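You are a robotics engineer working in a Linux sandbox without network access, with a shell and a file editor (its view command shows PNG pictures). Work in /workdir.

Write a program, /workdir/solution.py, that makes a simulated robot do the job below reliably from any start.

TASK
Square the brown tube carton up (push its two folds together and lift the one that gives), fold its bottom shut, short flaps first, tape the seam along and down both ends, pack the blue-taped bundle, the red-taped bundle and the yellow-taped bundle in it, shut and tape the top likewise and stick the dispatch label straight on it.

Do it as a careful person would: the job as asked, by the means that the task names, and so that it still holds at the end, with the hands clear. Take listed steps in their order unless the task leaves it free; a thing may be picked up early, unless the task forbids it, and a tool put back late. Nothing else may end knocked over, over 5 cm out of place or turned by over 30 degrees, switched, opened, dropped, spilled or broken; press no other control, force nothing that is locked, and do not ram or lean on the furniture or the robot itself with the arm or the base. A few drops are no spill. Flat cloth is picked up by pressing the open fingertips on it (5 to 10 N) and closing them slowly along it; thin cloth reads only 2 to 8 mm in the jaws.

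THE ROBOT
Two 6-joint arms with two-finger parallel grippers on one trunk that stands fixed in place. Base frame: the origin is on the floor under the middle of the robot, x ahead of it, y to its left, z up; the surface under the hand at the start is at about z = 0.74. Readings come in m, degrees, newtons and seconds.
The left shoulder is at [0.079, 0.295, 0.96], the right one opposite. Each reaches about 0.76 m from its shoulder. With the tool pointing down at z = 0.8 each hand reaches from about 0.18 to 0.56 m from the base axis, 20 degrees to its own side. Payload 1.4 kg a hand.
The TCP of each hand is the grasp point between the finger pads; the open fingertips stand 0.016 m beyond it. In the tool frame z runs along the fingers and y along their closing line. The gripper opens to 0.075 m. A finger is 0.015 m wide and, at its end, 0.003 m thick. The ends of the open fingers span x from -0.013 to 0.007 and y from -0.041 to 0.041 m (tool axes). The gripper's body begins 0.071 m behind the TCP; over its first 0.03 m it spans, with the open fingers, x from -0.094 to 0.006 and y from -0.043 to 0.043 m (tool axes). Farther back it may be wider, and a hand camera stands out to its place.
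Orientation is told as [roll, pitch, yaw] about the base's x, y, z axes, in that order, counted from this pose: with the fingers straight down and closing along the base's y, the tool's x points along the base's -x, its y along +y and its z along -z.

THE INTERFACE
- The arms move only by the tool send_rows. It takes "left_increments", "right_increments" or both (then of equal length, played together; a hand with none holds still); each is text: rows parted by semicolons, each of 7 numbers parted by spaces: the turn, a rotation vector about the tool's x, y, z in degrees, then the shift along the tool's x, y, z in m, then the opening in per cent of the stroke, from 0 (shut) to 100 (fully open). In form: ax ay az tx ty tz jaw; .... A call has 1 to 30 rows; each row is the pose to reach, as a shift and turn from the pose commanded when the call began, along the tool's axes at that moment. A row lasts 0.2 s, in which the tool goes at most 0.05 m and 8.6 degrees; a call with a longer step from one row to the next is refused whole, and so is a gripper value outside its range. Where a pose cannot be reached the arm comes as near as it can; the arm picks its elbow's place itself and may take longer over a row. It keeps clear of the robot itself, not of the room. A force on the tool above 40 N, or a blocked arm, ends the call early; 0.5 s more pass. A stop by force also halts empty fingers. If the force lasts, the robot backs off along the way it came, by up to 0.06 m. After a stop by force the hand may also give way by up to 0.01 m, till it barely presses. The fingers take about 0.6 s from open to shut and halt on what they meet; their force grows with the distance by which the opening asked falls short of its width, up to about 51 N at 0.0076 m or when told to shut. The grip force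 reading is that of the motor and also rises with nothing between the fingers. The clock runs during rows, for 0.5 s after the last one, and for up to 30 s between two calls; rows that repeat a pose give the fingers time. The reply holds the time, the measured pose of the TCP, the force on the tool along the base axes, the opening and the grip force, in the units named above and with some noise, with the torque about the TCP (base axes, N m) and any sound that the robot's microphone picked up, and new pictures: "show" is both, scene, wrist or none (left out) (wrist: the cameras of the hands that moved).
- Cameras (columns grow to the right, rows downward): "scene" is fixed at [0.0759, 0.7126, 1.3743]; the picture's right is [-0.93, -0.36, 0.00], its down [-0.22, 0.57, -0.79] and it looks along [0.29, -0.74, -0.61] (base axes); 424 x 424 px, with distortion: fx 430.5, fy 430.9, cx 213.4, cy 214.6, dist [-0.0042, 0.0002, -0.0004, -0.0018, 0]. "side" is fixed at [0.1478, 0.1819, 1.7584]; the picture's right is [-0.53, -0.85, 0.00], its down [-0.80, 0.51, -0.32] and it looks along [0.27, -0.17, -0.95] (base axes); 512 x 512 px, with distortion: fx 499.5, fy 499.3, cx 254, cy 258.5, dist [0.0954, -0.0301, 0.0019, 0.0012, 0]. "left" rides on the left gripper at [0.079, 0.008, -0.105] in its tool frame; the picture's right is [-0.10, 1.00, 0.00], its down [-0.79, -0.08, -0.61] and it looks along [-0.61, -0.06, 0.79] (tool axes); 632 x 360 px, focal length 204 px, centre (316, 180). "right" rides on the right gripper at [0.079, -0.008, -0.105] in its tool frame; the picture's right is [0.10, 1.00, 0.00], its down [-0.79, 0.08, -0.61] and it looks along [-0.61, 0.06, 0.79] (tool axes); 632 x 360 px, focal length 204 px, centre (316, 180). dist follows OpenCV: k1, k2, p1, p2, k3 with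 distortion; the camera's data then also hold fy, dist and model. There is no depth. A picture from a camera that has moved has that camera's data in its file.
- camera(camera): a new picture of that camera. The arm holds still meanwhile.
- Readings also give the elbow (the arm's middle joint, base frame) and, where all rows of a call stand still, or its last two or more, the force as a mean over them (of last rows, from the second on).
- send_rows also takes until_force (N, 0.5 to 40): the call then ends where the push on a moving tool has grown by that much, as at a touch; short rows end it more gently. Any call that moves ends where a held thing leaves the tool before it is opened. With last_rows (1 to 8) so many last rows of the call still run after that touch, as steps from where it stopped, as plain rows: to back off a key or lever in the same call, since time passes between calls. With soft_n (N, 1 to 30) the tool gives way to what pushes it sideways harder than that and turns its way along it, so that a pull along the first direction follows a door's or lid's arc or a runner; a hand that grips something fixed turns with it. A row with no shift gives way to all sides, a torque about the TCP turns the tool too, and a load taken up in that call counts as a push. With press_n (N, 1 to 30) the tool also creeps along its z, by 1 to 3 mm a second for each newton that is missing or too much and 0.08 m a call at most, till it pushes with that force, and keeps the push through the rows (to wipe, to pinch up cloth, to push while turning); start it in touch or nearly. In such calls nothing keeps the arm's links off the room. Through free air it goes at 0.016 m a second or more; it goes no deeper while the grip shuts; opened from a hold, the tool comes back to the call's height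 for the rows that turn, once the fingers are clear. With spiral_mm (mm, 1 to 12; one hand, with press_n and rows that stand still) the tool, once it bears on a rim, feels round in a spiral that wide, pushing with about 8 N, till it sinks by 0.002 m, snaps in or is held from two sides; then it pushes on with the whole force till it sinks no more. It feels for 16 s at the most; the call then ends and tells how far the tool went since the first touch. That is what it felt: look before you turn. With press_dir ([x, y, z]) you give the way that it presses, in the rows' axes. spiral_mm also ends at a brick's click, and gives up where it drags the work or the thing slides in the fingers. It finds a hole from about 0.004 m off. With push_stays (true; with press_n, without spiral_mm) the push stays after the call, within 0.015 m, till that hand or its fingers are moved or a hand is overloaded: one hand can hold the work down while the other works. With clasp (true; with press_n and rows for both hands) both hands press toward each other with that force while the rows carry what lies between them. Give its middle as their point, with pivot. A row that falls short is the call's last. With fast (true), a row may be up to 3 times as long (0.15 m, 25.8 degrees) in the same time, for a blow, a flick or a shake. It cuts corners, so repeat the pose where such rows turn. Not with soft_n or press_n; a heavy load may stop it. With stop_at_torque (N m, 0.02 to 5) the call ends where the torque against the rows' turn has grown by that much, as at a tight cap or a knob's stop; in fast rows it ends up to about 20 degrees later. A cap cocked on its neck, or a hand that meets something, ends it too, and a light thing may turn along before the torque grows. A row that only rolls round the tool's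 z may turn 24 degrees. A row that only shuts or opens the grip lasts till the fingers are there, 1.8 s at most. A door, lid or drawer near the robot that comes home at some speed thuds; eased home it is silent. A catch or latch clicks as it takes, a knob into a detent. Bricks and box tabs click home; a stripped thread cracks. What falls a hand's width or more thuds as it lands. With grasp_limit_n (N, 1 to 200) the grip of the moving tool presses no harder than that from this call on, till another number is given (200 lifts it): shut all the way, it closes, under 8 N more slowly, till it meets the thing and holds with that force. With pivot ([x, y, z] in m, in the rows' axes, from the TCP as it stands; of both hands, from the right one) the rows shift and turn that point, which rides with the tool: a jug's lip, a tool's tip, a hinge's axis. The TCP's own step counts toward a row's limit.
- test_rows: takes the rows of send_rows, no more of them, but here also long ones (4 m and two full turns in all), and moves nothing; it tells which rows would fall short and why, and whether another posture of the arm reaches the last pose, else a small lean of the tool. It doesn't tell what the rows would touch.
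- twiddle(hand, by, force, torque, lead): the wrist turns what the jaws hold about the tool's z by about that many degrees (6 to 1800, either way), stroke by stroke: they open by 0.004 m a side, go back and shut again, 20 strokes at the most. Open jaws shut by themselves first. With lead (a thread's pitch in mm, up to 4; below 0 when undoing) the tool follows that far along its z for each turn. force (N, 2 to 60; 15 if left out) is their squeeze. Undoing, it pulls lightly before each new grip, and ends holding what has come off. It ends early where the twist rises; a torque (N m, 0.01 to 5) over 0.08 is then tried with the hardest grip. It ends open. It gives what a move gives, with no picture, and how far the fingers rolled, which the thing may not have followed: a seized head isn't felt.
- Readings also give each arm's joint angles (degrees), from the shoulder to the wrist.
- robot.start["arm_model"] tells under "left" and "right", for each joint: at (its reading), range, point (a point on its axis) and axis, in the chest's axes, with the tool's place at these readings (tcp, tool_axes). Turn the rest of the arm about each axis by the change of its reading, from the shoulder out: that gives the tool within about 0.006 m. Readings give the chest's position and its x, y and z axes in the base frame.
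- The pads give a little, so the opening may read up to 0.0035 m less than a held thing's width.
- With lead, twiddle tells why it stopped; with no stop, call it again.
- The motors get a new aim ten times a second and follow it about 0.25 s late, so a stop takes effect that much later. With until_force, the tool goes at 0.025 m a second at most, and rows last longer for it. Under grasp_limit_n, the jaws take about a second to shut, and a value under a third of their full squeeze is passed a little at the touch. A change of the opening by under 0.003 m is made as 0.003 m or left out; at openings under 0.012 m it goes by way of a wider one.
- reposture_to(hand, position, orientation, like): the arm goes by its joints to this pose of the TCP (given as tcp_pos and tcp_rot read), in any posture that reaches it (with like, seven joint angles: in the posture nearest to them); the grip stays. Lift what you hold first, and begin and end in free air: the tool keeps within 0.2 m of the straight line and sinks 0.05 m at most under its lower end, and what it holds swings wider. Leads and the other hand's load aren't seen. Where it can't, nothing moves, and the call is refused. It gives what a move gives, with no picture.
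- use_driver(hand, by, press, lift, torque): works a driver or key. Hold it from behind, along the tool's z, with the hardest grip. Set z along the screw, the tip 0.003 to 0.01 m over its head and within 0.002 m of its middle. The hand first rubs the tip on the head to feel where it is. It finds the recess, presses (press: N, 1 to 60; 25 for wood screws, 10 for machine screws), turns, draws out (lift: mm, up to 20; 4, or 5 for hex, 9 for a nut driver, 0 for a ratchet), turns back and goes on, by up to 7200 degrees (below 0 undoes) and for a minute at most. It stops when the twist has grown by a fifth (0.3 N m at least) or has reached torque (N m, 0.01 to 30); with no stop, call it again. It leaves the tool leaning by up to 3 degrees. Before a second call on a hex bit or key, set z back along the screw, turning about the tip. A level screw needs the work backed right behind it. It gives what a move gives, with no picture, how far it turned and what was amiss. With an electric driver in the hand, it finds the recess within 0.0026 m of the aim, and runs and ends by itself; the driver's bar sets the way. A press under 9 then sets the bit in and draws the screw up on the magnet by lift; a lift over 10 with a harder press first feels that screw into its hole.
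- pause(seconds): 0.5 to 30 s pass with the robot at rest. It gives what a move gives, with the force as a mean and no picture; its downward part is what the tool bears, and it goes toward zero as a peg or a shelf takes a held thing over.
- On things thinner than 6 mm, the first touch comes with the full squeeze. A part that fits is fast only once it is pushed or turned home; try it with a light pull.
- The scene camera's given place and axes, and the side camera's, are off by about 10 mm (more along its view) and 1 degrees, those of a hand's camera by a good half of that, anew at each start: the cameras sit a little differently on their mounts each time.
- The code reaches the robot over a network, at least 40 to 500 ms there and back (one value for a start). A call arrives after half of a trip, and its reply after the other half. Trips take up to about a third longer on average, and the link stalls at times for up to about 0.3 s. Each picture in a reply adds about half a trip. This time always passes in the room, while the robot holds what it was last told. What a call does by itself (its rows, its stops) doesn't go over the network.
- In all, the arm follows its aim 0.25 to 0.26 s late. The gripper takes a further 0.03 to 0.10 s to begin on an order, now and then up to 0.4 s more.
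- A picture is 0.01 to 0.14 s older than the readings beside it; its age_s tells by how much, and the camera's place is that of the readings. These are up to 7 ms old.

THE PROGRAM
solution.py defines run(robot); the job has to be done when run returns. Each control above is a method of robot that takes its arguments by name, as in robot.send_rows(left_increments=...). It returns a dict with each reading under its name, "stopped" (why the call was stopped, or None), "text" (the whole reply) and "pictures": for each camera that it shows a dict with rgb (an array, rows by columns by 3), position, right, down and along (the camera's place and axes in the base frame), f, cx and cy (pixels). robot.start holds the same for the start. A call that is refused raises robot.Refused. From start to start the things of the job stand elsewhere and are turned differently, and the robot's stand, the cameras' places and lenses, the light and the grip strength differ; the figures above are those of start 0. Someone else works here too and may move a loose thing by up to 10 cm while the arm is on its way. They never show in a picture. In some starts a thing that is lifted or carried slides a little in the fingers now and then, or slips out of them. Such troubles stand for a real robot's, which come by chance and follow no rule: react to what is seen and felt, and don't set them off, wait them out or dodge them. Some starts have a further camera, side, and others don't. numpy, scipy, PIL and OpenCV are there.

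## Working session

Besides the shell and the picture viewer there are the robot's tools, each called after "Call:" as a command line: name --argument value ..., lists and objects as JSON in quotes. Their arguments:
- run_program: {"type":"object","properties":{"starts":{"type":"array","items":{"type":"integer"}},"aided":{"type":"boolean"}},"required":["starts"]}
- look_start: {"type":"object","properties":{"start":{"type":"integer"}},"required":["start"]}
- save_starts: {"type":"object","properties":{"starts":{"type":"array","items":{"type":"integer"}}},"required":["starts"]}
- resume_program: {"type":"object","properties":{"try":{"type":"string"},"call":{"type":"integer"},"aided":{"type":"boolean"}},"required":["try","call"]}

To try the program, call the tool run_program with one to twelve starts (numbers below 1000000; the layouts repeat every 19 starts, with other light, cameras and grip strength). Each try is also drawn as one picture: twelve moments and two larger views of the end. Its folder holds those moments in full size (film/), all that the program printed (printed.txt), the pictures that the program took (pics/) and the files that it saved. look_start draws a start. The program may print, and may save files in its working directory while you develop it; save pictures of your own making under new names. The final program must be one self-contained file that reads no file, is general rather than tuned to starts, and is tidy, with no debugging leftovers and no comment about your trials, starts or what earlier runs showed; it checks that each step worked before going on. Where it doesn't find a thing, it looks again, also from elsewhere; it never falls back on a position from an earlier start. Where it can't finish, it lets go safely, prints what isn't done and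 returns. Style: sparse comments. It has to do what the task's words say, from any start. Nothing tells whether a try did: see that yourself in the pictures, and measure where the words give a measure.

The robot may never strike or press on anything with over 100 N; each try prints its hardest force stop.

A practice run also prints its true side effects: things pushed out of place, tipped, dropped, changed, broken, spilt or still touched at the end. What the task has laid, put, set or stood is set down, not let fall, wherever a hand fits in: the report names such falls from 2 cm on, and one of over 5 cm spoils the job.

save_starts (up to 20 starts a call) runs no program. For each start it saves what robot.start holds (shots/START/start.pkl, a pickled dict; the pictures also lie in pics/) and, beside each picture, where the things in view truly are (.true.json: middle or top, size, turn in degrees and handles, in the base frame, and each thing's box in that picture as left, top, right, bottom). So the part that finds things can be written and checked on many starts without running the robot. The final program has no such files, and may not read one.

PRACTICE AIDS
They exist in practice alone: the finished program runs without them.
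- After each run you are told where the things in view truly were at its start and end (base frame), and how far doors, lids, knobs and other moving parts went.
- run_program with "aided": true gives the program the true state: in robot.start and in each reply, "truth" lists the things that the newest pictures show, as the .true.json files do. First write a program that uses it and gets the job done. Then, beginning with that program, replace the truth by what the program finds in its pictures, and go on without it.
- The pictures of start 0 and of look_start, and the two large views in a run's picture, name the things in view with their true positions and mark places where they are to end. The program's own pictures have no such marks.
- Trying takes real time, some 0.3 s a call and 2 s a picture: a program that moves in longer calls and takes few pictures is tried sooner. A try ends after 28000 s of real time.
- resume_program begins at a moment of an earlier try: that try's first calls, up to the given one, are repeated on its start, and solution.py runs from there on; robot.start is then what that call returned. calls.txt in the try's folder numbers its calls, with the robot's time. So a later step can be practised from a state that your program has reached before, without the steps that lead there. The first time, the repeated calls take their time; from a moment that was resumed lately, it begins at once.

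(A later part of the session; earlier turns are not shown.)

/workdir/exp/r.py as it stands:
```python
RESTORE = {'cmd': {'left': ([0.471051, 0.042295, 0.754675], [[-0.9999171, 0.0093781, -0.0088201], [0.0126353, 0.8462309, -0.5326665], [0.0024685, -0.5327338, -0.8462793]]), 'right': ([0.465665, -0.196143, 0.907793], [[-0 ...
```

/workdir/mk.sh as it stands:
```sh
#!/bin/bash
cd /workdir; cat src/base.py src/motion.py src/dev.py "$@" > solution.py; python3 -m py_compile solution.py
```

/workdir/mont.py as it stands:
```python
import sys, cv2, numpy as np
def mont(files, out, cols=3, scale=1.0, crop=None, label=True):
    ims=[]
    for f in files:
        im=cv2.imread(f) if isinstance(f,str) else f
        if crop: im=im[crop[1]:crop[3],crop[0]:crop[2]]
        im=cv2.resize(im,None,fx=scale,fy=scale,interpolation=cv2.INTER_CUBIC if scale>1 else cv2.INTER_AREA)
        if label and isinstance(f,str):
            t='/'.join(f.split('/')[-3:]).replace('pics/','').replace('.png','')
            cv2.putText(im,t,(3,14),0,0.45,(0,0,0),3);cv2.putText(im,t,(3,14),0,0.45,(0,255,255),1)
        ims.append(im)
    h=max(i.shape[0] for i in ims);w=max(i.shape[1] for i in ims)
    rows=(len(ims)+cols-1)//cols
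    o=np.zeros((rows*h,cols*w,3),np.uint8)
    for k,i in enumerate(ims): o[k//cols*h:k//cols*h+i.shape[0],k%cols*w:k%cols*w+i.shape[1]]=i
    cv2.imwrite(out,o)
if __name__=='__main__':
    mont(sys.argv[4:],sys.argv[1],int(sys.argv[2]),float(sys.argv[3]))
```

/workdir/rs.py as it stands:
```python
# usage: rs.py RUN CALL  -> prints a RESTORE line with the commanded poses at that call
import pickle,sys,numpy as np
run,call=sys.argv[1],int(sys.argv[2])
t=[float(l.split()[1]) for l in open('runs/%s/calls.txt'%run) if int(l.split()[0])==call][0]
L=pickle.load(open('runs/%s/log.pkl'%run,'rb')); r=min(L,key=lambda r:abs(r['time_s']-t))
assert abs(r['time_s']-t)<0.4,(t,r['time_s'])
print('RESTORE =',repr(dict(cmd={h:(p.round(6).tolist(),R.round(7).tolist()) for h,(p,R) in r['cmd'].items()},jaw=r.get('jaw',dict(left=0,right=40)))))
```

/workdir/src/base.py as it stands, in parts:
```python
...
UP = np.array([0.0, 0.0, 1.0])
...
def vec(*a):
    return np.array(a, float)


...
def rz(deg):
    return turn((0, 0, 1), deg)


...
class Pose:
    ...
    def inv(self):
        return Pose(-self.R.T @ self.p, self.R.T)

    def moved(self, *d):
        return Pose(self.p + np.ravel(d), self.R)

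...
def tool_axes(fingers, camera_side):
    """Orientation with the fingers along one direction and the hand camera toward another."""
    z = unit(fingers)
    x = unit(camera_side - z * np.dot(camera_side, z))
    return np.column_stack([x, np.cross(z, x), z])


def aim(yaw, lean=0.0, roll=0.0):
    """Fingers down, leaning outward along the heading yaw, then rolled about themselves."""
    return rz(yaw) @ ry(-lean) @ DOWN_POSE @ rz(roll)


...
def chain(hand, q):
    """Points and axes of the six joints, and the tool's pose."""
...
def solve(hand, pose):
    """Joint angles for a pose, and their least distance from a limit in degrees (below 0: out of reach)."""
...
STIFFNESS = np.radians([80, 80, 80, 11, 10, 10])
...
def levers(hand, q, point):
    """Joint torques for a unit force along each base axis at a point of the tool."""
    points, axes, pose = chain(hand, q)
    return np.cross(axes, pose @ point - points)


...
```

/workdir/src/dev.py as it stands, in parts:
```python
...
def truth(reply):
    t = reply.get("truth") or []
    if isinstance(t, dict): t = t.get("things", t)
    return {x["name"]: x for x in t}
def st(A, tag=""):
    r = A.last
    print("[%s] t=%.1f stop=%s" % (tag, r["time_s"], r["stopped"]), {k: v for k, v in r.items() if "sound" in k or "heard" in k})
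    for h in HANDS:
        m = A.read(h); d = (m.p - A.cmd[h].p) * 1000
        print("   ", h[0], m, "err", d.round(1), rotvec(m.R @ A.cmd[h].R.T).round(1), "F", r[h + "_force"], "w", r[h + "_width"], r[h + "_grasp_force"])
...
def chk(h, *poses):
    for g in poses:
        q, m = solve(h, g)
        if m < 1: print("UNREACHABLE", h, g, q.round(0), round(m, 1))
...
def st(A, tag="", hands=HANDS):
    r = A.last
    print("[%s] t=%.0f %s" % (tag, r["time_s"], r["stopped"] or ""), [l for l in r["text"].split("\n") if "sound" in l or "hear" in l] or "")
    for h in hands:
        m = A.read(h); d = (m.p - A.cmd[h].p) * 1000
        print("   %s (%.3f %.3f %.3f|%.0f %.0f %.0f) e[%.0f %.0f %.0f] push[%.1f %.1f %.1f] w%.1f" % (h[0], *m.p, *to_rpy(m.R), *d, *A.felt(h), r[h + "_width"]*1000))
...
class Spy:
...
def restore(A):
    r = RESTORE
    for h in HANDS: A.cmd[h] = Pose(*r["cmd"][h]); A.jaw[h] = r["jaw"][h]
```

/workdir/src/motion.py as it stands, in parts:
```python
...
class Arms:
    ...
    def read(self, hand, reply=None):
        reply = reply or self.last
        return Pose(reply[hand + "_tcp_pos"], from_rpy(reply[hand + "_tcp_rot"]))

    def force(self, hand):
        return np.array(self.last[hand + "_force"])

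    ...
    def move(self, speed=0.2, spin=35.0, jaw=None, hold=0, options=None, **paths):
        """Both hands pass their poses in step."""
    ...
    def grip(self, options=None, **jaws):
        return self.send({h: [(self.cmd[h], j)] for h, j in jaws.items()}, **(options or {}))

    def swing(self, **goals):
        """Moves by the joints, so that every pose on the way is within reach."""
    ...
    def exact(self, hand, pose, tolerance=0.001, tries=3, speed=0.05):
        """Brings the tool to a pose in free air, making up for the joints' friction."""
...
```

View /workdir/v/a.png

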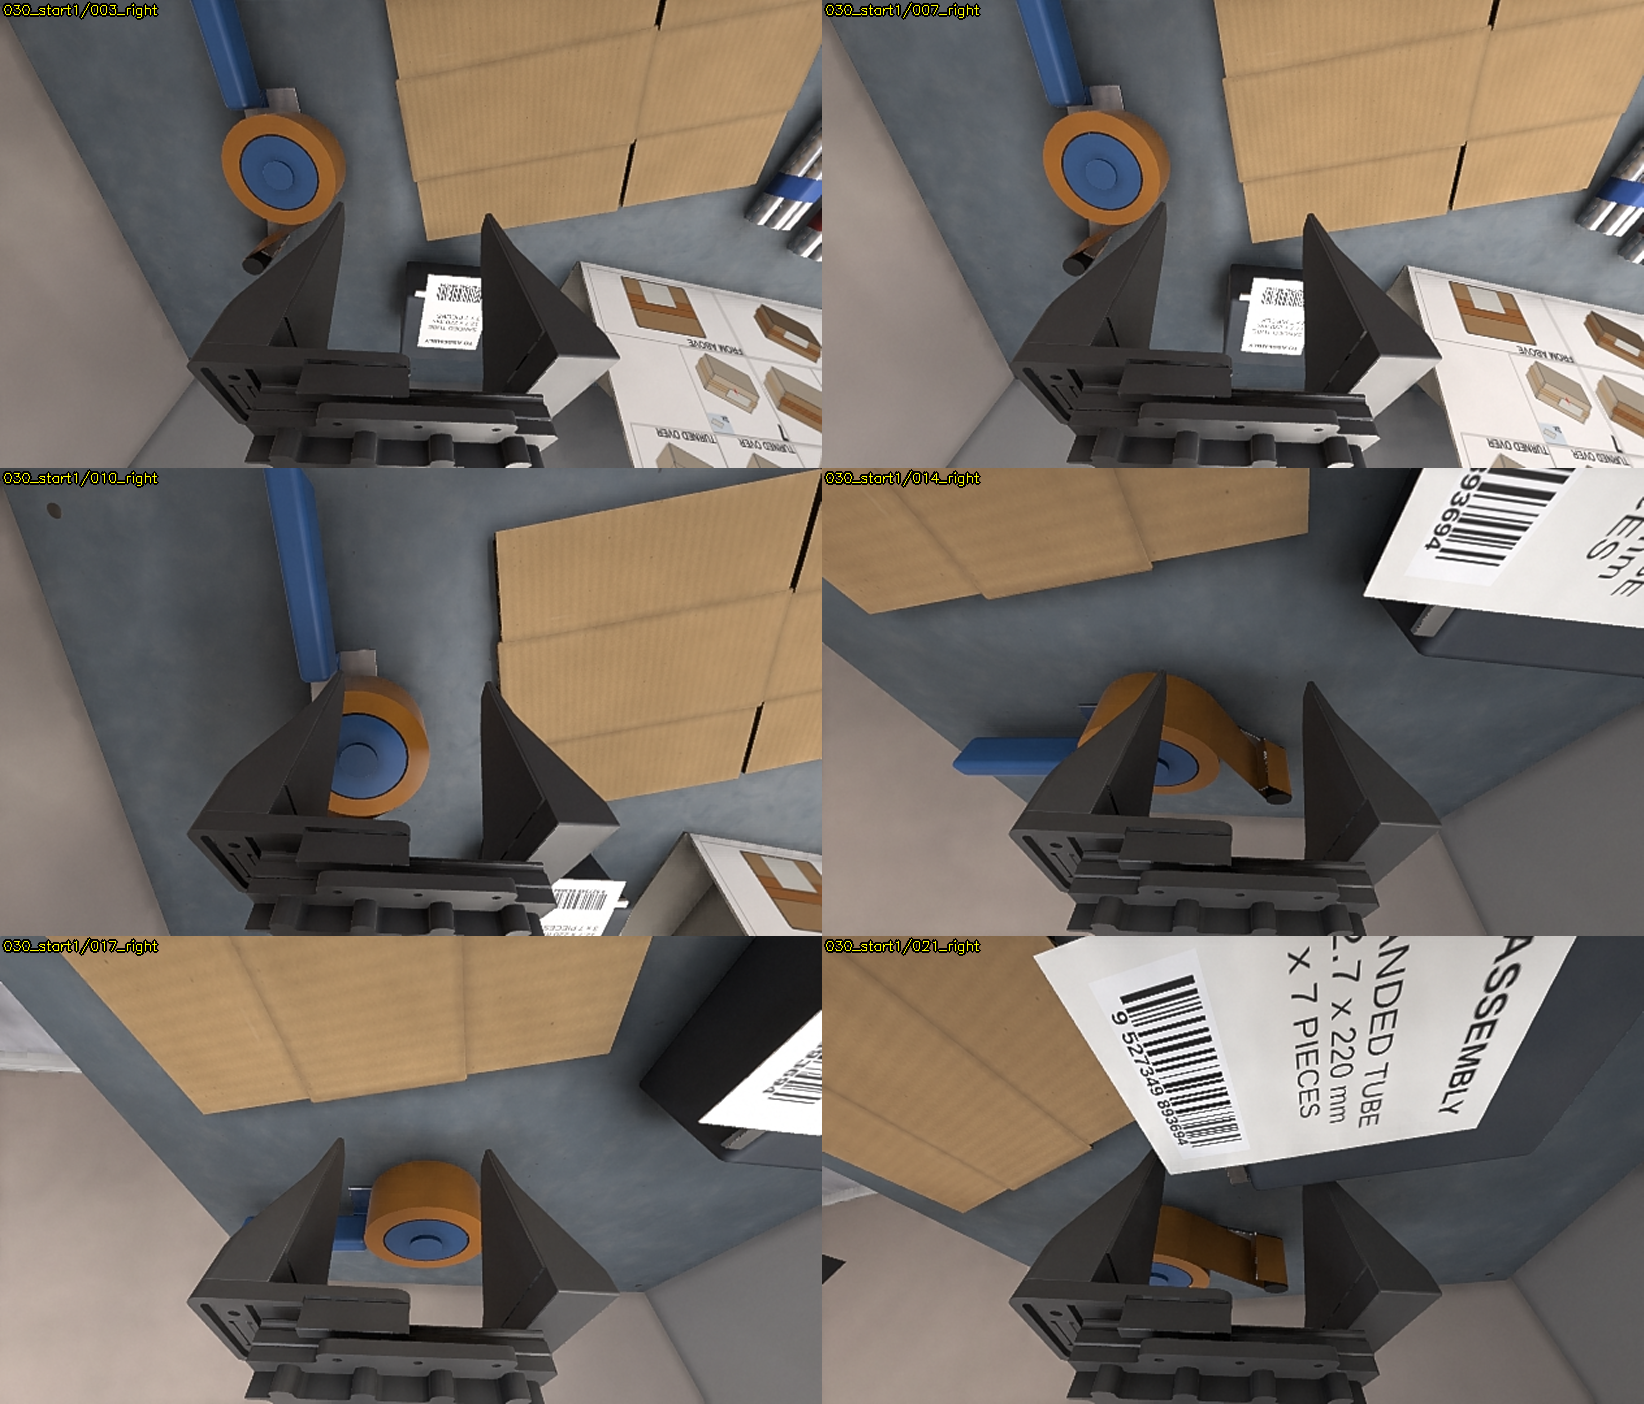

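```bash
cd /workdir; cat >> src/dev.py <<'E'
def gun(A, cams=("right",)):
    for c in cams:
        for n,t in truth(A.robot.camera(camera=c)).items():
            if 'gun' in n or 'tape ' in n or n.endswith('tape'): print('   G', {k:v for k,v in t.items() if k not in ('box',)})
E
cat > exp/g1.py <<'E'

def run(robot):
    robot = Spy(robot); A = Arms(robot)
    t = truth(robot.start)['blue tape gun']; G = Pose(t['centre'], rz(t['yaw']))
    g = G @ Pose((-0.062,-0.017,-0.006), aim(0,20)); chk('right', g)
    A.swing(right=g.moved(0,0,0.1)); A.grip(right=70); gun(A)
    A.move(right=g.moved(0,0,0.03), speed=0.1); A.exact('right', g); st(A,'down',['right']); gun(A)
    A.grip(right=0); st(A,'shut',['right']); gun(A)
    A.move(right=g.moved(0,0,0.06), speed=0.06); st(A,'lift',['right']); gun(A)
    A.move(right=g.moved(0,0,0.14), speed=0.06); st(A,'lift',['right']); gun(A)
    H = g.inv() @ G
    # upright, nose down, roller axis along y
    def held(p, head, h):
        z = -rz(head)[:,0]; s = rz(head+90)[:,0]
        x = -(s*math.cos(math.radians(h)) + UP*math.sin(math.radians(h)))
        R = np.column_stack([x, np.cross(z,x), z])
        return Pose(vec(*p) - R@vec(0.145,-0.046,0), R) @ H.inv()
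    for h in (90,):
        P = held((0.42,-0.05,0.90), 70, h); chk('right', P); print(P, solve('right',P))
        A.swing(right=P); st(A,'upright',['right']); gun(A, ('right','left','scene'))
E
./mk.sh exp/g1.py
```

```text
(no output)
```

Call:
run_program --starts '[4]' --aided true

```text
start 4: the program ran to its end; ended at 22 s after 18 calls; force stops 0; side effects: tc gun is still touched; picture: runs/031_start4/film.png
truly, at the start (base frame, m): brown tube carton middle [0.343, -0.011, 0.742], turned -71.0 degrees; blue-taped bundle middle [0.445, 0.186, 0.758], turned -94.0 degrees; brown tube carton inside top [0.301, -0.025, 0.823], turned -71.0 degrees; red-taped bundle middle [0.477, 0.265, 0.758], turned -89.0 degrees; yellow-taped bundle middle [0.498, 0.382, 0.758], turned 109.0 degrees; dispatch label middle [0.705, -0.185, 0.815], turned -101.0 degrees; brown tube carton front bottom flap middle [0.256, -0.04, 0.742], turned to 0.0 degrees (shut 90.0, open 0.0); brown tube carton left bottom flap middle [0.247, -0.001, 0.748], turned to 0.0 degrees (shut 90.0, open 0.0); brown tube carton left wall middle [0.33, 0.027, 0.748], turned to 2.0 degrees (shut 90.0, open 0.0); brown tube carton back bottom flap middle [0.308, -0.192, 0.751], turned to 0.0 degrees (shut 90.0, open 0.0); brown tube carton back wall middle [0.394, -0.162, 0.751], turned to 178.0 degrees (shut 90.0, open 0.0); brown tube carton left top flap middle [0.413, 0.055, 0.748], turned to 0.0 degrees (shut 90.0, open 0.0); brown tube carton front top flap middle [0.429, 0.019, 0.742], turned to 0.0 degrees (shut 90.0, open 0.0); brown tube carton back top flap middle [0.481, -0.133, 0.751], turned to 0.0 degrees (shut 90.0, open 0.0); blue tape gun middle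 [0.443, -0.398, 0.769], turned 5.0 degrees
truly, at the end (base frame, m): brown tube carton middle [0.343, -0.011, 0.742], turned -71.0 degrees; blue-taped bundle middle [0.445, 0.186, 0.758], turned -94.0 degrees; brown tube carton inside top [0.301, -0.025, 0.823], turned -71.0 degrees; red-taped bundle middle [0.477, 0.265, 0.758], turned -89.0 degrees; yellow-taped bundle middle [0.498, 0.382, 0.758], turned 109.0 degrees; dispatch label middle [0.705, -0.185, 0.815], turned -101.0 degrees; blue tape gun middle [0.49, -0.147, 0.979], turned -58.0 degrees; brown tube carton back top flap middle [0.481, -0.133, 0.751], turned to 0.0 degrees (shut 90.0, open 0.0); brown tube carton back wall middle [0.394, -0.162, 0.751], turned to 178.0 degrees (shut 90.0, open 0.0); brown tube carton front top flap middle [0.429, 0.019, 0.742], turned to 0.0 degrees (shut 90.0, open 0.0); brown tube carton back bottom flap middle [0.308, -0.192, 0.751], turned to 0.0 degrees (shut 90.0, open 0.0); brown tube carton left top flap middle [0.413, 0.055, 0.748], turned to 0.0 degrees (shut 90.0, open 0.0); brown tube carton left wall middle [0.33, 0.027, 0.748], turned to 2.0 degrees (shut 90.0, open 0.0); brown tube carton front bottom flap middle [0.256, -0.04, 0.742], turned to 0.0 degrees (shut 90.0, open 0.0); brown tube carton left bottom flap middle [0.247, -0.001, 0.748], turned to 0.0 degrees (shut 90.0, open 0.0); label feeder middle [0.731, -0.19, 0.777], turned -101.0 degrees
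truly, parts that move: brown tube carton front bottom flap turns from 90 (shut) to 0 (open) degrees: 0 at the start, 0 to 0 on the way, 0 at the end; brown tube carton left bottom flap turns from 90 (shut) to 0 (open) degrees: 0 at the start, 0 to 0 on the way, 0 at the end; brown tube carton left wall turns from 90 (shut) to 0 (open) degrees: 2 at the start, 2 to 2 on the way, 2 at the end; brown tube carton back bottom flap turns from 90 (shut) to 0 (open) degrees: 0 at the start, 0 to 0 on the way, 0 at the end; brown tube carton back wall turns from 90 (shut) to 0 (open) degrees: 178 at the start, 178 to 178 on the way, 178 at the end; brown tube carton left top flap turns from 90 (shut) to 0 (open) degrees: 0 at the start, 0 to 0 on the way, 0 at the end; brown tube carton front top flap turns from 90 (shut) to 0 (open) degrees: 0 at the start, 0 to 0 on the way, 0 at the end; brown tube carton back top flap turns from 90 (shut) to 0 (open) degrees: 0 at the start, 0 to 0 on the way, 0 at the end
   G {'name': 'blue tape gun', 'centre': [0.443, -0.398, 0.769], 'size': [0.307, 0.125, 0.058], 'yaw': 5.0, 'tilt': 0, 'foot_top_z': [0.74, 0.798], 'handles': [[0.352, -0.423, 0.769]]}
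[down] t=9  
   r (0.382 -0.420 0.762|0 -20 5) e[-2 1 -1] push[-0.5 -0.0 1.4] w52.9
   G {'name': 'blue tape gun', 'centre': [0.443, -0.398, 0.769], 'size': [0.307, 0.125, 0.058], 'yaw': 5.0, 'tilt': 0, 'foot_top_z': [0.74, 0.798], 'handles': [[0.352, -0.423, 0.769]]}
[shut] t=12  
   r (0.381 -0.419 0.762|0 -20 5) e[-2 2 -1] push[-0.2 0.0 1.1] w21.9
   G {'name': 'blue tape gun', 'centre': [0.444, -0.396, 0.769], 'size': [0.307, 0.125, 0.058], 'yaw': 4.0, 'tilt': 0, 'foot_top_z': [0.74, 0.798], 'handles': [[0.351, -0.419, 0.769]]}
[lift] t=14  
   r (0.364 -0.415 0.810|1 -16 4) e[-18 6 -13] push[0.7 0.3 6.4] w21.9
   G {'name': 'blue tape gun', 'centre': [0.427, -0.392, 0.811], 'size': [0.307, 0.125, 0.058], 'yaw': 4.0, 'tilt': 5, 'foot_top_z': [0.769, 0.853], 'handles': [[0.335, -0.416, 0.818]]}
[lift] t=16  
   r (0.367 -0.416 0.889|1 -16 4) e[-16 4 -14] push[1.0 0.4 5.8] w21.9
   G {'name': 'blue tape gun', 'centre': [0.429, -0.393, 0.889], 'size': [0.307, 0.125, 0.058], 'yaw': 4.0, 'tilt': 5, 'foot_top_z': [0.846, 0.932], 'handles': [[0.337, -0.417, 0.897]]}
UNREACHABLE right (0.4493 -0.0543 1.1070 | 0.0 70.0 -110.0) [ 14.   3. 115.   5.  51. 153.] -35.4
(0.4493 -0.0543 1.1070 | 0.0 70.0 -110.0) (array([ 14.3708,   3.1348, 114.6151,   5.0605,  50.8616, 153.4324]), np.float64(-35.43243017587241))
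   <15 send_rows> right hand out of reach, approached as far as the arm can: row 17 (row 17: joint 6 at its end (1 is at the shoulder); short by 0.019 m and 7.0 degrees)
[upright] t=21  
   r (0.462 -0.112 1.031|32 48 -80) e[0 0 0] push[0.0 0.0 0.0] w21.9
   G {'name': 'blue tape gun', 'centre': [0.489, -0.148, 0.979], 'size': [0.307, 0.125, 0.058], 'yaw': -58.0, 'tilt': 74, 'foot_top_z': [0.812, 1.146], 'handles': [[0.453, -0.109, 1.058]]}
   G {'name': 'blue tape gun', 'centre': [0.49, -0.148, 0.979], 'size': [0.307, 0.125, 0.058], 'yaw': -58.0, 'tilt': 74, 'foot_top_z': [0.812, 1.146], 'handles': [[0.453, -0.109, 1.058]]}
   G {'name': 'blue tape gun', 'centre': [0.49, -0.147, 0.979], 'size': [0.307, 0.125, 0.058], 'yaw': -58.0, 'tilt': 74, 'foot_top_z': [0.812, 1.146], 'handles': [[0.453, -0.109, 1.058]]}
```

```bash
cd /workdir; cat runs/031_start4/calls.txt | cut -c1-100; cat > /tmp/t.py <<'E'
from tl import *
G=Pose((0.443,-0.398,0.769),rz(5)); g = G @ Pose((-0.062,-0.017,-0.006), aim(0,20)); H=g.inv()@G
def held(p, head, h):
    z = -rz(head)[:,0]; s = rz(head+90)[:,0]
    x = -(s*math.cos(math.radians(h)) + UP*math.sin(math.radians(h)))
    R = np.column_stack([x, np.cross(z,x), z])
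    return Pose(vec(*p) - R@vec(0.145,-0.046,0), R) @ H.inv()
for head in (80,90,100,110):
  for x in (0.5,0.4):
    print(head,x,[ (h,round(solve('right',held((x,-0.08,0.76),head,h))[1])) for h in (0,20,40,60,80,100,120,140,150)])
E
PYTHONPATH=. python3 /tmp/t.py
```

```text
1 2.7 s send_rows
2 3.8 s send_rows
3 4.1 s camera
4 5.8 s send_rows
5 7.3 s send_rows
6 8.4 s send_rows
7 9.3 s send_rows
8 9.6 s camera
9 11.5 s send_rows
10 11.8 s camera
11 13.6 s send_rows
12 13.9 s camera
13 16.3 s send_rows
14 16.5 s camera
15 20.8 s send_rows
16 21.1 s camera
17 21.4 s camera
18 21.8 s cameraTraceback (most recent call last):
  File "/tmp/t.py", line 1, in <module>
    from tl import *
  File "/workdir/tl.py", line 2, in <module>
    import numpy as np, cv2
ModuleNotFoundError: No module named 'cv2'
```

```bash
cd /workdir; echo $PYTHONPATH; cp /tmp/t.py t.py; python3 t.py
```

```text
80 0.5 [(0, -50), (20, -24), (40, 3), (60, -6), (80, -12), (100, -15), (120, -14), (140, -42), (150, -61)]
80 0.4 [(0, -77), (20, -62), (40, -6), (60, -10), (80, -15), (100, -18), (120, -17), (140, -11), (150, -10)]
90 0.5 [(0, -47), (20, -15), (40, 14), (60, 10), (80, 9), (100, 10), (120, -34), (140, -73), (150, -89)]
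90 0.4 [(0, -78), (20, -56), (40, 5), (60, 5), (80, 4), (100, 6), (120, 9), (140, -23), (150, -39)]
100 0.5 [(0, -39), (20, 11), (40, 15), (60, 16), (80, 18), (100, -18), (120, -60), (140, -95), (150, -109)]
100 0.4 [(0, -71), (20, -25), (40, 15), (60, 17), (80, 18), (100, 18), (120, -25), (140, -44), (150, -59)]
110 0.5 [(0, -8), (20, 5), (40, 11), (60, 16), (80, -13), (100, -41), (120, -79), (140, -110), (150, -123)]
110 0.4 [(0, 1), (20, 5), (40, 11), (60, 16), (80, 17), (100, -11), (120, -37), (140, -61), (150, -74)]
```

```bash
cd /workdir; python3 rs.py 031_start4 13 > exp/r.py; cat >> src/dev.py <<'E'
def gunpose(p, head, h, nose=(0.145,-0.046,0)):
    z = -rz(head)[:,0]; s = rz(head+90)[:,0]
    x = -(s*math.cos(math.radians(h)) + UP*math.sin(math.radians(h)))
    R = np.column_stack([x, np.cross(z,x), z])
    return Pose(vec(*p) - R@vec(*nose), R)
def loaded(hand, pose, H, force=(0,0,0), mass=4.9, com=(0.0,0,0), nose=(0.145,-0.046,0)):
    q = solve(hand, pose)[0]
    t = levers(hand, q, H@vec(*com)) @ (UP*mass) + levers(hand, q, H@vec(*nose)) @ vec(*force)
    return chain(hand, q + t/STIFFNESS)[2]
E
cat > exp/g2.py <<'E'

def run(robot):
    robot = Spy(robot); A = Arms(robot); restore(A)
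    G=Pose((0.443,-0.398,0.769),rz(5)); g = G @ Pose((-0.062,-0.017,-0.006), aim(0,20)); H=g.inv()@G
    N = H@vec(0.145,-0.046,0)
    def at(x, z, h, f=(0,0,0)):
        P = gunpose((x,-0.10,z), 97, h) @ H.inv(); chk('right',P)
        return loaded('right', P, H, f)
    def rep(tag):
        m = A.read('right'); print(tag, 'roller', m@N, 'F', A.force('right'), A.last['stopped']); gun(A, ('right',)); robot.camera(camera='left')
    L = Pose((0.41,0.0,0.775), tool_axes((0,-1,-1),(0,1,-1))); chk('left',L)
    A.swing(right=at(0.44,0.85,60), left=L.moved(0,0.04,0.05)); A.move(left=L, right=at(0.44,0.79,60), speed=0.1); rep('air')
    A.move(right=at(0.44,0.755,60), speed=0.04); rep('touch')
    A.move(right=at(0.44,0.755,60,(0,0,-4)), speed=0.04); rep('press')
    A.move(right=at(0.41,0.755,60,(0,0,-4)), speed=0.03); rep('roll')
    A.move(right=at(0.37,0.755,60,(0,0,-4)), speed=0.03); rep('roll')
E
./mk.sh exp/r.py exp/g2.py
```

```text
(no output)
```

Call:
resume_program --try "031_start4" --call 13 --aided true

```text
start 4: the program ran to its end; ended at 33 s after 16 calls; force stops 0; side effects: tube carton left top is still touched; tc gun is still touched; picture: runs/032_start4/film.png
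truly, at the start (base frame, m): brown tube carton middle [0.343, -0.011, 0.742], turned -71.0 degrees; blue-taped bundle middle [0.445, 0.186, 0.758], turned -94.0 degrees; brown tube carton inside top [0.301, -0.025, 0.823], turned -71.0 degrees; red-taped bundle middle [0.477, 0.265, 0.758], turned -89.0 degrees; yellow-taped bundle middle [0.498, 0.382, 0.758], turned 109.0 degrees; dispatch label middle [0.705, -0.185, 0.815], turned -101.0 degrees; brown tube carton front bottom flap middle [0.256, -0.04, 0.742], turned to 0.0 degrees (shut 90.0, open 0.0); brown tube carton left bottom flap middle [0.247, -0.001, 0.748], turned to 0.0 degrees (shut 90.0, open 0.0); brown tube carton left wall middle [0.33, 0.027, 0.748], turned to 2.0 degrees (shut 90.0, open 0.0); brown tube carton back bottom flap middle [0.308, -0.192, 0.751], turned to 0.0 degrees (shut 90.0, open 0.0); brown tube carton back wall middle [0.394, -0.162, 0.751], turned to 178.0 degrees (shut 90.0, open 0.0); brown tube carton left top flap middle [0.413, 0.055, 0.748], turned to 0.0 degrees (shut 90.0, open 0.0); brown tube carton front top flap middle [0.429, 0.019, 0.742], turned to 0.0 degrees (shut 90.0, open 0.0); brown tube carton back top flap middle [0.481, -0.133, 0.751], turned to 0.0 degrees (shut 90.0, open 0.0); blue tape gun middle [0.443, -0.398, 0.769], turned 5.0 degrees
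truly, at the end (base frame, m): brown tube carton middle [0.345, -0.013, 0.742], turned -72.0 degrees; blue-taped bundle middle [0.445, 0.186, 0.758], turned -94.0 degrees; brown tube carton inside top [0.302, -0.027, 0.823], turned -72.0 degrees; red-taped bundle middle [0.477, 0.265, 0.758], turned -89.0 degrees; yellow-taped bundle middle [0.498, 0.382, 0.758], turned 109.0 degrees; dispatch label middle [0.705, -0.185, 0.815], turned -101.0 degrees; brown tube carton front top flap middle [0.432, 0.015, 0.742], turned to 0.0 degrees (shut 90.0, open 0.0); brown tube carton left top flap middle [0.415, 0.052, 0.748], turned to 0.3 degrees (shut 90.0, open 0.0); brown tube carton left wall middle [0.332, 0.025, 0.748], turned to 2.0 degrees (shut 90.0, open 0.0); blue tape gun middle [0.345, -0.105, 0.912], turned 9.0 degrees; brown tube carton back top flap middle [0.481, -0.137, 0.751], turned to 0.4 degrees (shut 90.0, open 0.0); brown tube carton left bottom flap middle [0.249, -0.002, 0.748], turned to 0.0 degrees (shut 90.0, open 0.0); brown tube carton front bottom flap middle [0.258, -0.041, 0.742], turned to 0.0 degrees (shut 90.0, open 0.0); brown tube carton back wall middle [0.394, -0.165, 0.751], turned to 178.0 degrees (shut 90.0, open 0.0); brown tube carton back bottom flap middle [0.307, -0.193, 0.751], turned to 0.0 degrees (shut 90.0, open 0.0); leaflet middle [0.731, 0.113, 0.873], turned -92.0 degrees
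truly, parts that move: brown tube carton front bottom flap turns from 90 (shut) to 0 (open) degrees: 0 at the start, 0 to 0 on the way, 0 at the end; brown tube carton left bottom flap turns from 90 (shut) to 0 (open) degrees: 0 at the start, 0 to 0 on the way, 0 at the end; brown tube carton left wall turns from 90 (shut) to 0 (open) degrees: 2 at the start, 2 to 2 on the way, 2 at the end; brown tube carton back bottom flap turns from 90 (shut) to 0 (open) degrees: 0 at the start, 0 to 0 on the way, 0 at the end; brown tube carton back wall turns from 90 (shut) to 0 (open) degrees: 178 at the start, 178 to 178 on the way, 178 at the end; brown tube carton left top flap turns from 90 (shut) to 0 (open) degrees: 0 at the start, 0 to 0.4 on the way, 0.3 at the end; brown tube carton front top flap turns from 90 (shut) to 0 (open) degrees: 0 at the start, 0 to 0 on the way, 0 at the end; brown tube carton back top flap turns from 90 (shut) to 0 (open) degrees: 0 at the start, 0 to 0.4 on the way, 0.4 at the end
air roller [ 0.4408 -0.0981  0.7943] F [ 2.2 -1.5 -3.3] None
   G {'name': 'blue tape gun', 'centre': [0.409, -0.106, 0.94], 'size': [0.307, 0.125, 0.058], 'yaw': 8.0, 'tilt': 90, 'foot_top_z': [0.776, 1.105], 'handles': [[0.349, -0.114, 1.014]]}
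touch roller [ 0.4477 -0.0959  0.7676] F [-0.8  0.1 -1. ] None
   G {'name': 'blue tape gun', 'centre': [0.411, -0.105, 0.912], 'size': [0.307, 0.125, 0.058], 'yaw': 9.0, 'tilt': 91, 'foot_top_z': [0.748, 1.077], 'handles': [[0.35, -0.114, 0.984]]}
press roller [ 0.4475 -0.096   0.7658] F [-0.9  0.2  2.9] None
   G {'name': 'blue tape gun', 'centre': [0.411, -0.105, 0.912], 'size': [0.307, 0.125, 0.058], 'yaw': 9.0, 'tilt': 91, 'foot_top_z': [0.748, 1.076], 'handles': [[0.349, -0.115, 0.983]]}
roll roller [ 0.4245 -0.0952  0.7664] F [ 2.3 -2.3  0.8] None
   G {'name': 'blue tape gun', 'centre': [0.386, -0.106, 0.911], 'size': [0.307, 0.125, 0.058], 'yaw': 9.0, 'tilt': 91, 'foot_top_z': [0.748, 1.075], 'handles': [[0.322, -0.115, 0.981]]}
roll roller [ 0.3824 -0.0953  0.7666] F [ 2.5 -0.9  0.6] None
   G {'name': 'blue tape gun', 'centre': [0.345, -0.105, 0.912], 'size': [0.307, 0.125, 0.058], 'yaw': 9.0, 'tilt': 91, 'foot_top_z': [0.748, 1.075], 'handles': [[0.281, -0.115, 0.982]]}
```

```bash
cd /workdir; ls runs/032_start4/pics | grep png; python3 mont.py v/a.png 2 1.4 $(ls runs/032_start4/pics/*_{left,right}.png | sort | tail -10 | sed -n '1p;2p;5p;6p;9p;10p')
```

```text
020_right.png
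021_left.png
023_right.png
024_left.png
027_right.png
028_left.png
030_right.png
031_left.png
034_right.png
035_left.png
```

View /workdir/v/a.png

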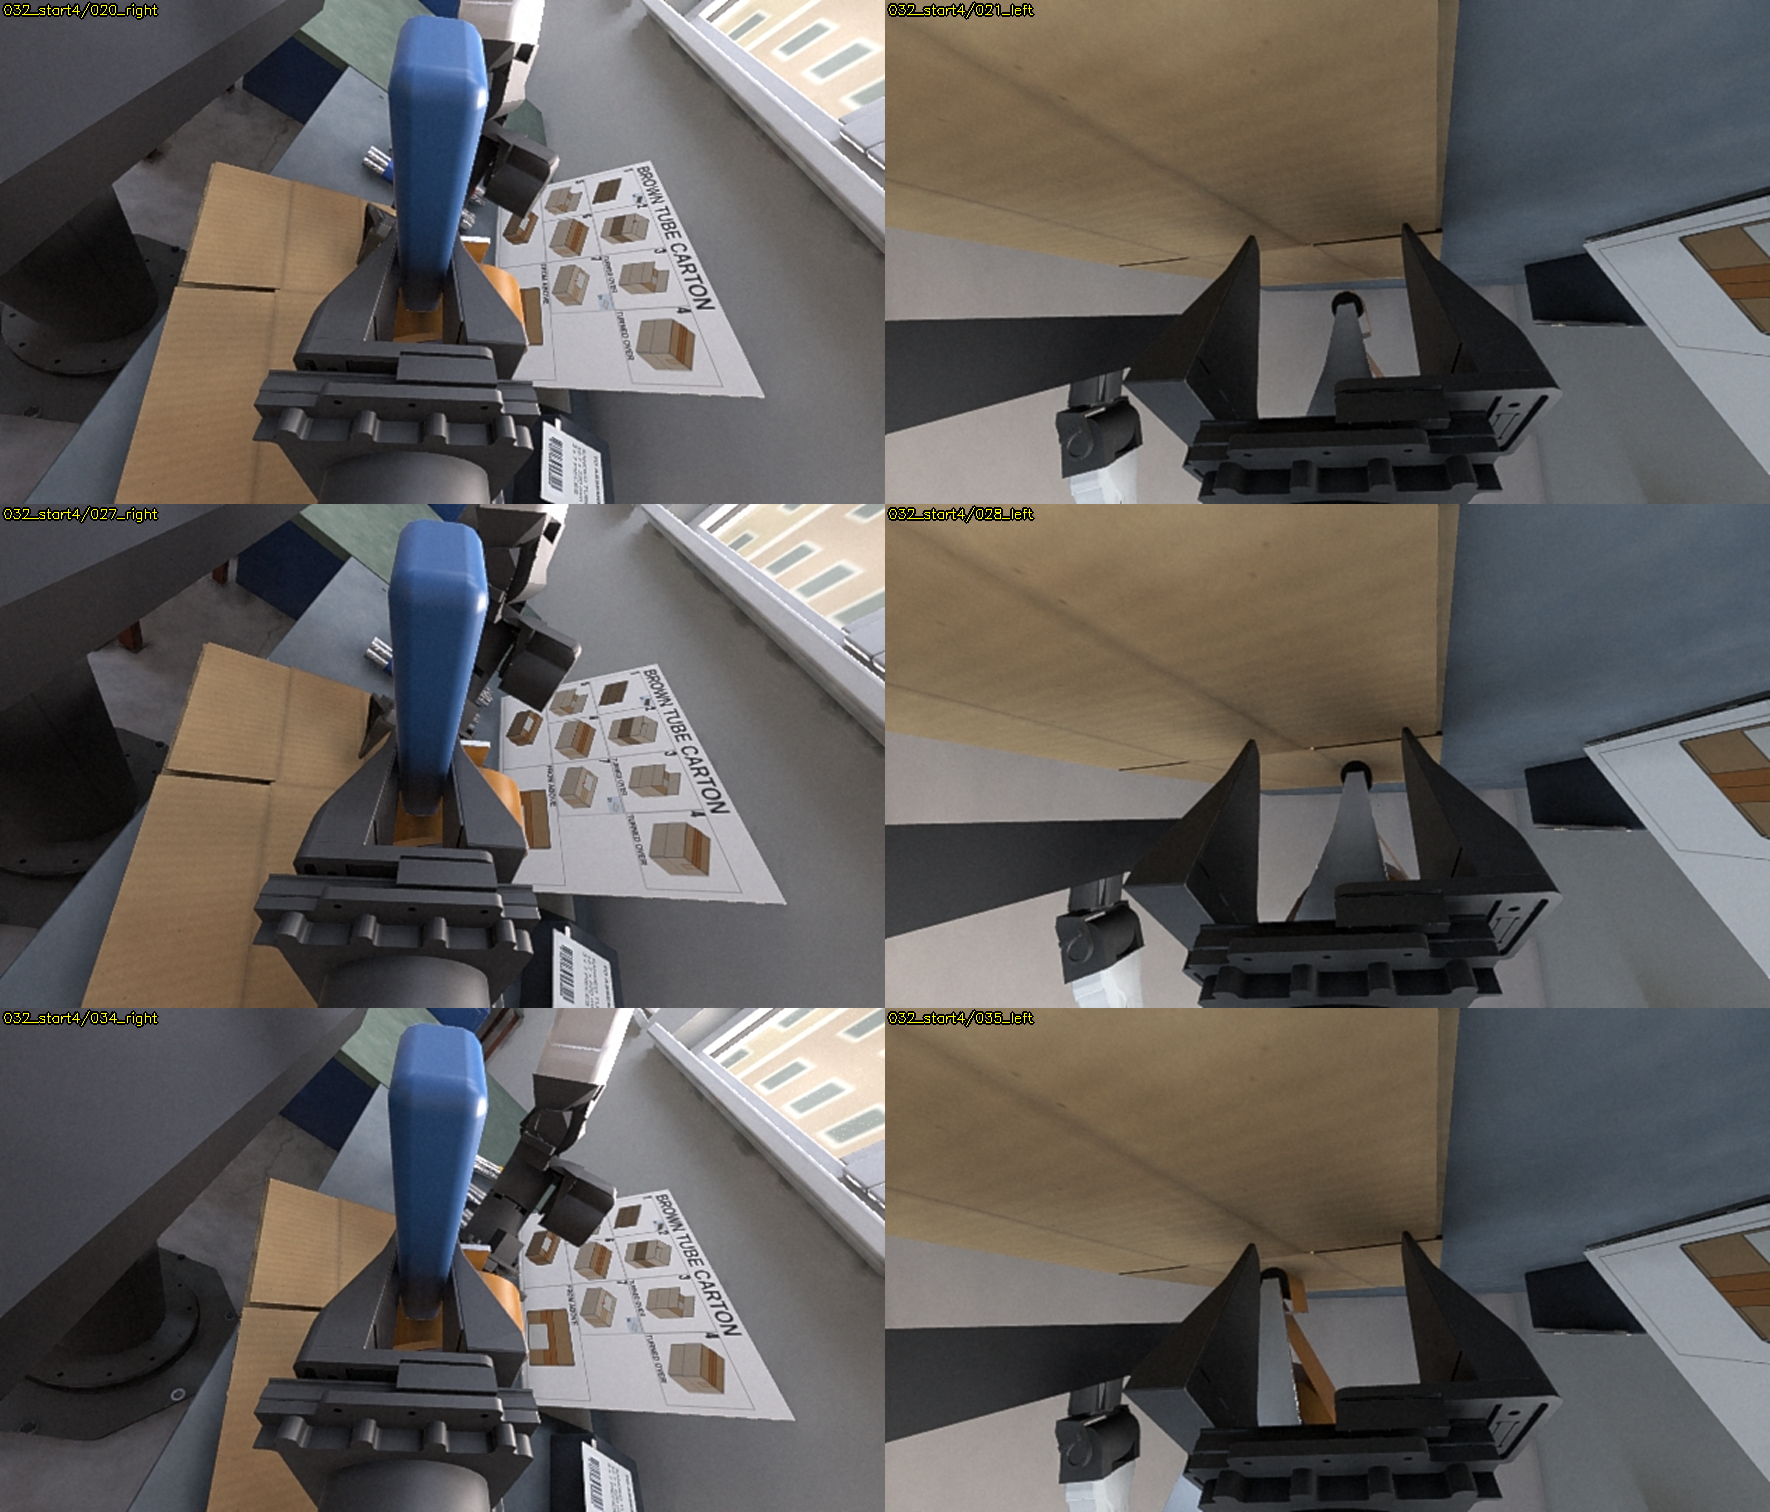

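```bash
cd /workdir; cat > crop.py <<'E'
import sys,cv2,numpy as np
# crop.py out cols scale x0 y0 x1 y1 rot files...
out,cols,s=sys.argv[1],int(sys.argv[2]),float(sys.argv[3]); x0,y0,x1,y1,rot=map(int,sys.argv[4:9])
ims=[]
for f in sys.argv[9:]:
    im=cv2.imread(f)[y0:y1,x0:x1]; im=np.ascontiguousarray(np.rot90(im,rot)); im=cv2.resize(im,None,fx=s,fy=s,interpolation=cv2.INTER_CUBIC)
    im=(255*(im/255.)**0.75).astype(np.uint8); cv2.putText(im,f.split('/')[-1],(3,14),0,0.5,(0,255,255),1); ims.append(im)
while len(ims)%cols: ims.append(ims[0]*0)
cv2.imwrite(out,np.vstack([np.hstack(ims[i:i+cols]) for i in range(0,len(ims),cols)]))
E
python3 crop.py v/a.png 3 4.5 255 160 375 300 2 runs/032_start4/pics/{021,031,035}_left.png
```

```text
(no output)
```

View /workdir/v/a.png

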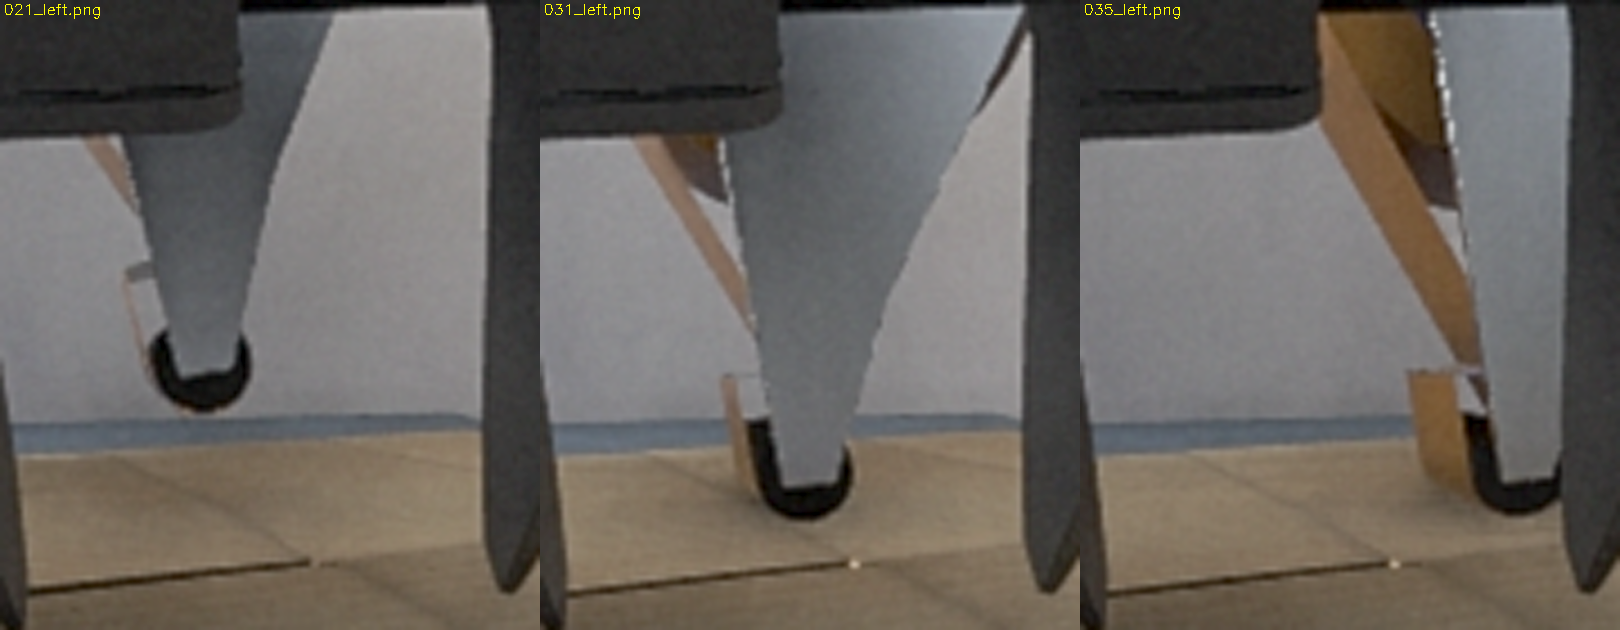

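```bash
cd /workdir; tail -5 runs/032_start4/calls.txt; python3 rs.py 032_start4 33 > exp/r.py || python3 rs.py 032_start4 27; cat > t.py <<'E'
from tl import *
exec(open('src/dev.py').read().split('def gunpose')[1].join(['def gunpose','']))
G=Pose((0.443,-0.398,0.769),rz(5)); g = G @ Pose((-0.062,-0.017,-0.006), aim(0,20)); H=g.inv()@G
for head in (80,90,100):
  for x in (0.38,0.34,0.30):
    print(head,x,[ (h,round(solve('right',gunpose((x,-0.10,0.765),head,h)@H.inv())[1])) for h in (40,60,80,100,120,130,140,150)])
E
python3 t.py
```

```text
25 29.8 s camera
26 30.1 s camera
27 32.5 s send_rows
28 32.8 s camera
29 33.2 s camera
RESTORE = {'cmd': {'left': ([0.41, 0.0, 0.775], [[0.0, 1.0, -0.0], [0.7071068, 0.0, -0.7071068], [-0.7071068, 0.0, -0.7071068]]), 'right': ([0.290752, -0.103496, 0.951358], [[-0.4978931, 0.8658839, 0.0484512], [0.2710041, 0.1022735, 0.9571295], [0.8238078, 0.4896787, -0.2855793]])}, 'jaw': {'left': 100.0, 'right': 0}}
80 0.38 [(40, -10), (60, -7), (80, -11), (100, -11), (120, -9), (130, -6), (140, -2), (150, -19)]
80 0.34 [(40, -41), (60, -9), (80, -13), (100, -13), (120, -9), (130, -6), (140, -2), (150, 3)]
80 0.3 [(40, -102), (60, -13), (80, -15), (100, -14), (120, -10), (130, -7), (140, -2), (150, 3)]
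90 0.38 [(40, 0), (60, 11), (80, 11), (100, 13), (120, 13), (130, -8), (140, -28), (150, -36)]
90 0.34 [(40, -9), (60, 8), (80, 9), (100, 11), (120, 15), (130, 7), (140, -12), (150, -34)]
90 0.3 [(40, -64), (60, 3), (80, 6), (100, 9), (120, 13), (130, 15), (140, 2), (150, -15)]
100 0.38 [(40, 13), (60, 16), (80, 18), (100, 16), (120, -22), (130, -34), (140, -39), (150, -48)]
100 0.34 [(40, 4), (60, 16), (80, 18), (100, 19), (120, -4), (130, -23), (140, -38), (150, -43)]
100 0.3 [(40, -6), (60, 17), (80, 18), (100, 18), (120, 7), (130, -6), (140, -22), (150, -42)]Traceback (most recent call last):
  File "/workdir/rs.py", line 4, in <module>
    t=[float(l.split()[1]) for l in open('runs/%s/calls.txt'%run) if int(l.split()[0])==call][0]
      ~~~~~~~~~~~~~~~~~~~~~~~~~~~~~~~~~~~~~~~~~~~~~~~~~~~~~~~~~~~~~~~~~~~~~~~~~~~~~~~~~~~~~~~^^^
IndexError: list index out of range
```

```bash
cd /workdir; python3 rs.py 032_start4 27 > exp/r.py; cat > exp/g3.py <<'E'

def run(robot):
    robot = Spy(robot); A = Arms(robot); restore(A)
    G=Pose((0.443,-0.398,0.769),rz(5)); g = G @ Pose((-0.062,-0.017,-0.006), aim(0,20)); H=g.inv()@G
    N = H@vec(0.145,-0.046,0)
    def at(x, z, h, f=(0,0,0), head=90):
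        P = gunpose((x,-0.10,z), head, h) @ H.inv(); chk('right',P)
        return loaded('right', P, H, f)
    def rep(tag):
        m = A.read('right'); print(tag, 'roller', m@N, 'F', A.force('right'), A.last['stopped']); robot.camera(camera='left')
    A.move(right=at(0.38,0.764,60,(0,0,-12),97), left=A.cmd['left'].moved(-0.05,0,0.003), speed=0.04); rep('press12')
    A.move(right=at(0.355,0.764,60,(0,0,-12),97), speed=0.04); rep('roll12')
    for h in (90,115,130,138):
        x = 0.35 if h<120 else 0.33
        A.move(right=[at(x,0.78,h)], speed=0.1); A.move(right=at(x,0.764,h,(0,0,-6)), speed=0.04)
        A.move(right=at(x-0.025,0.764,h,(0,0,-6)), speed=0.04); rep('h%d'%h)
E
./mk.sh exp/r.py exp/g3.py
```

```text
(no output)
```

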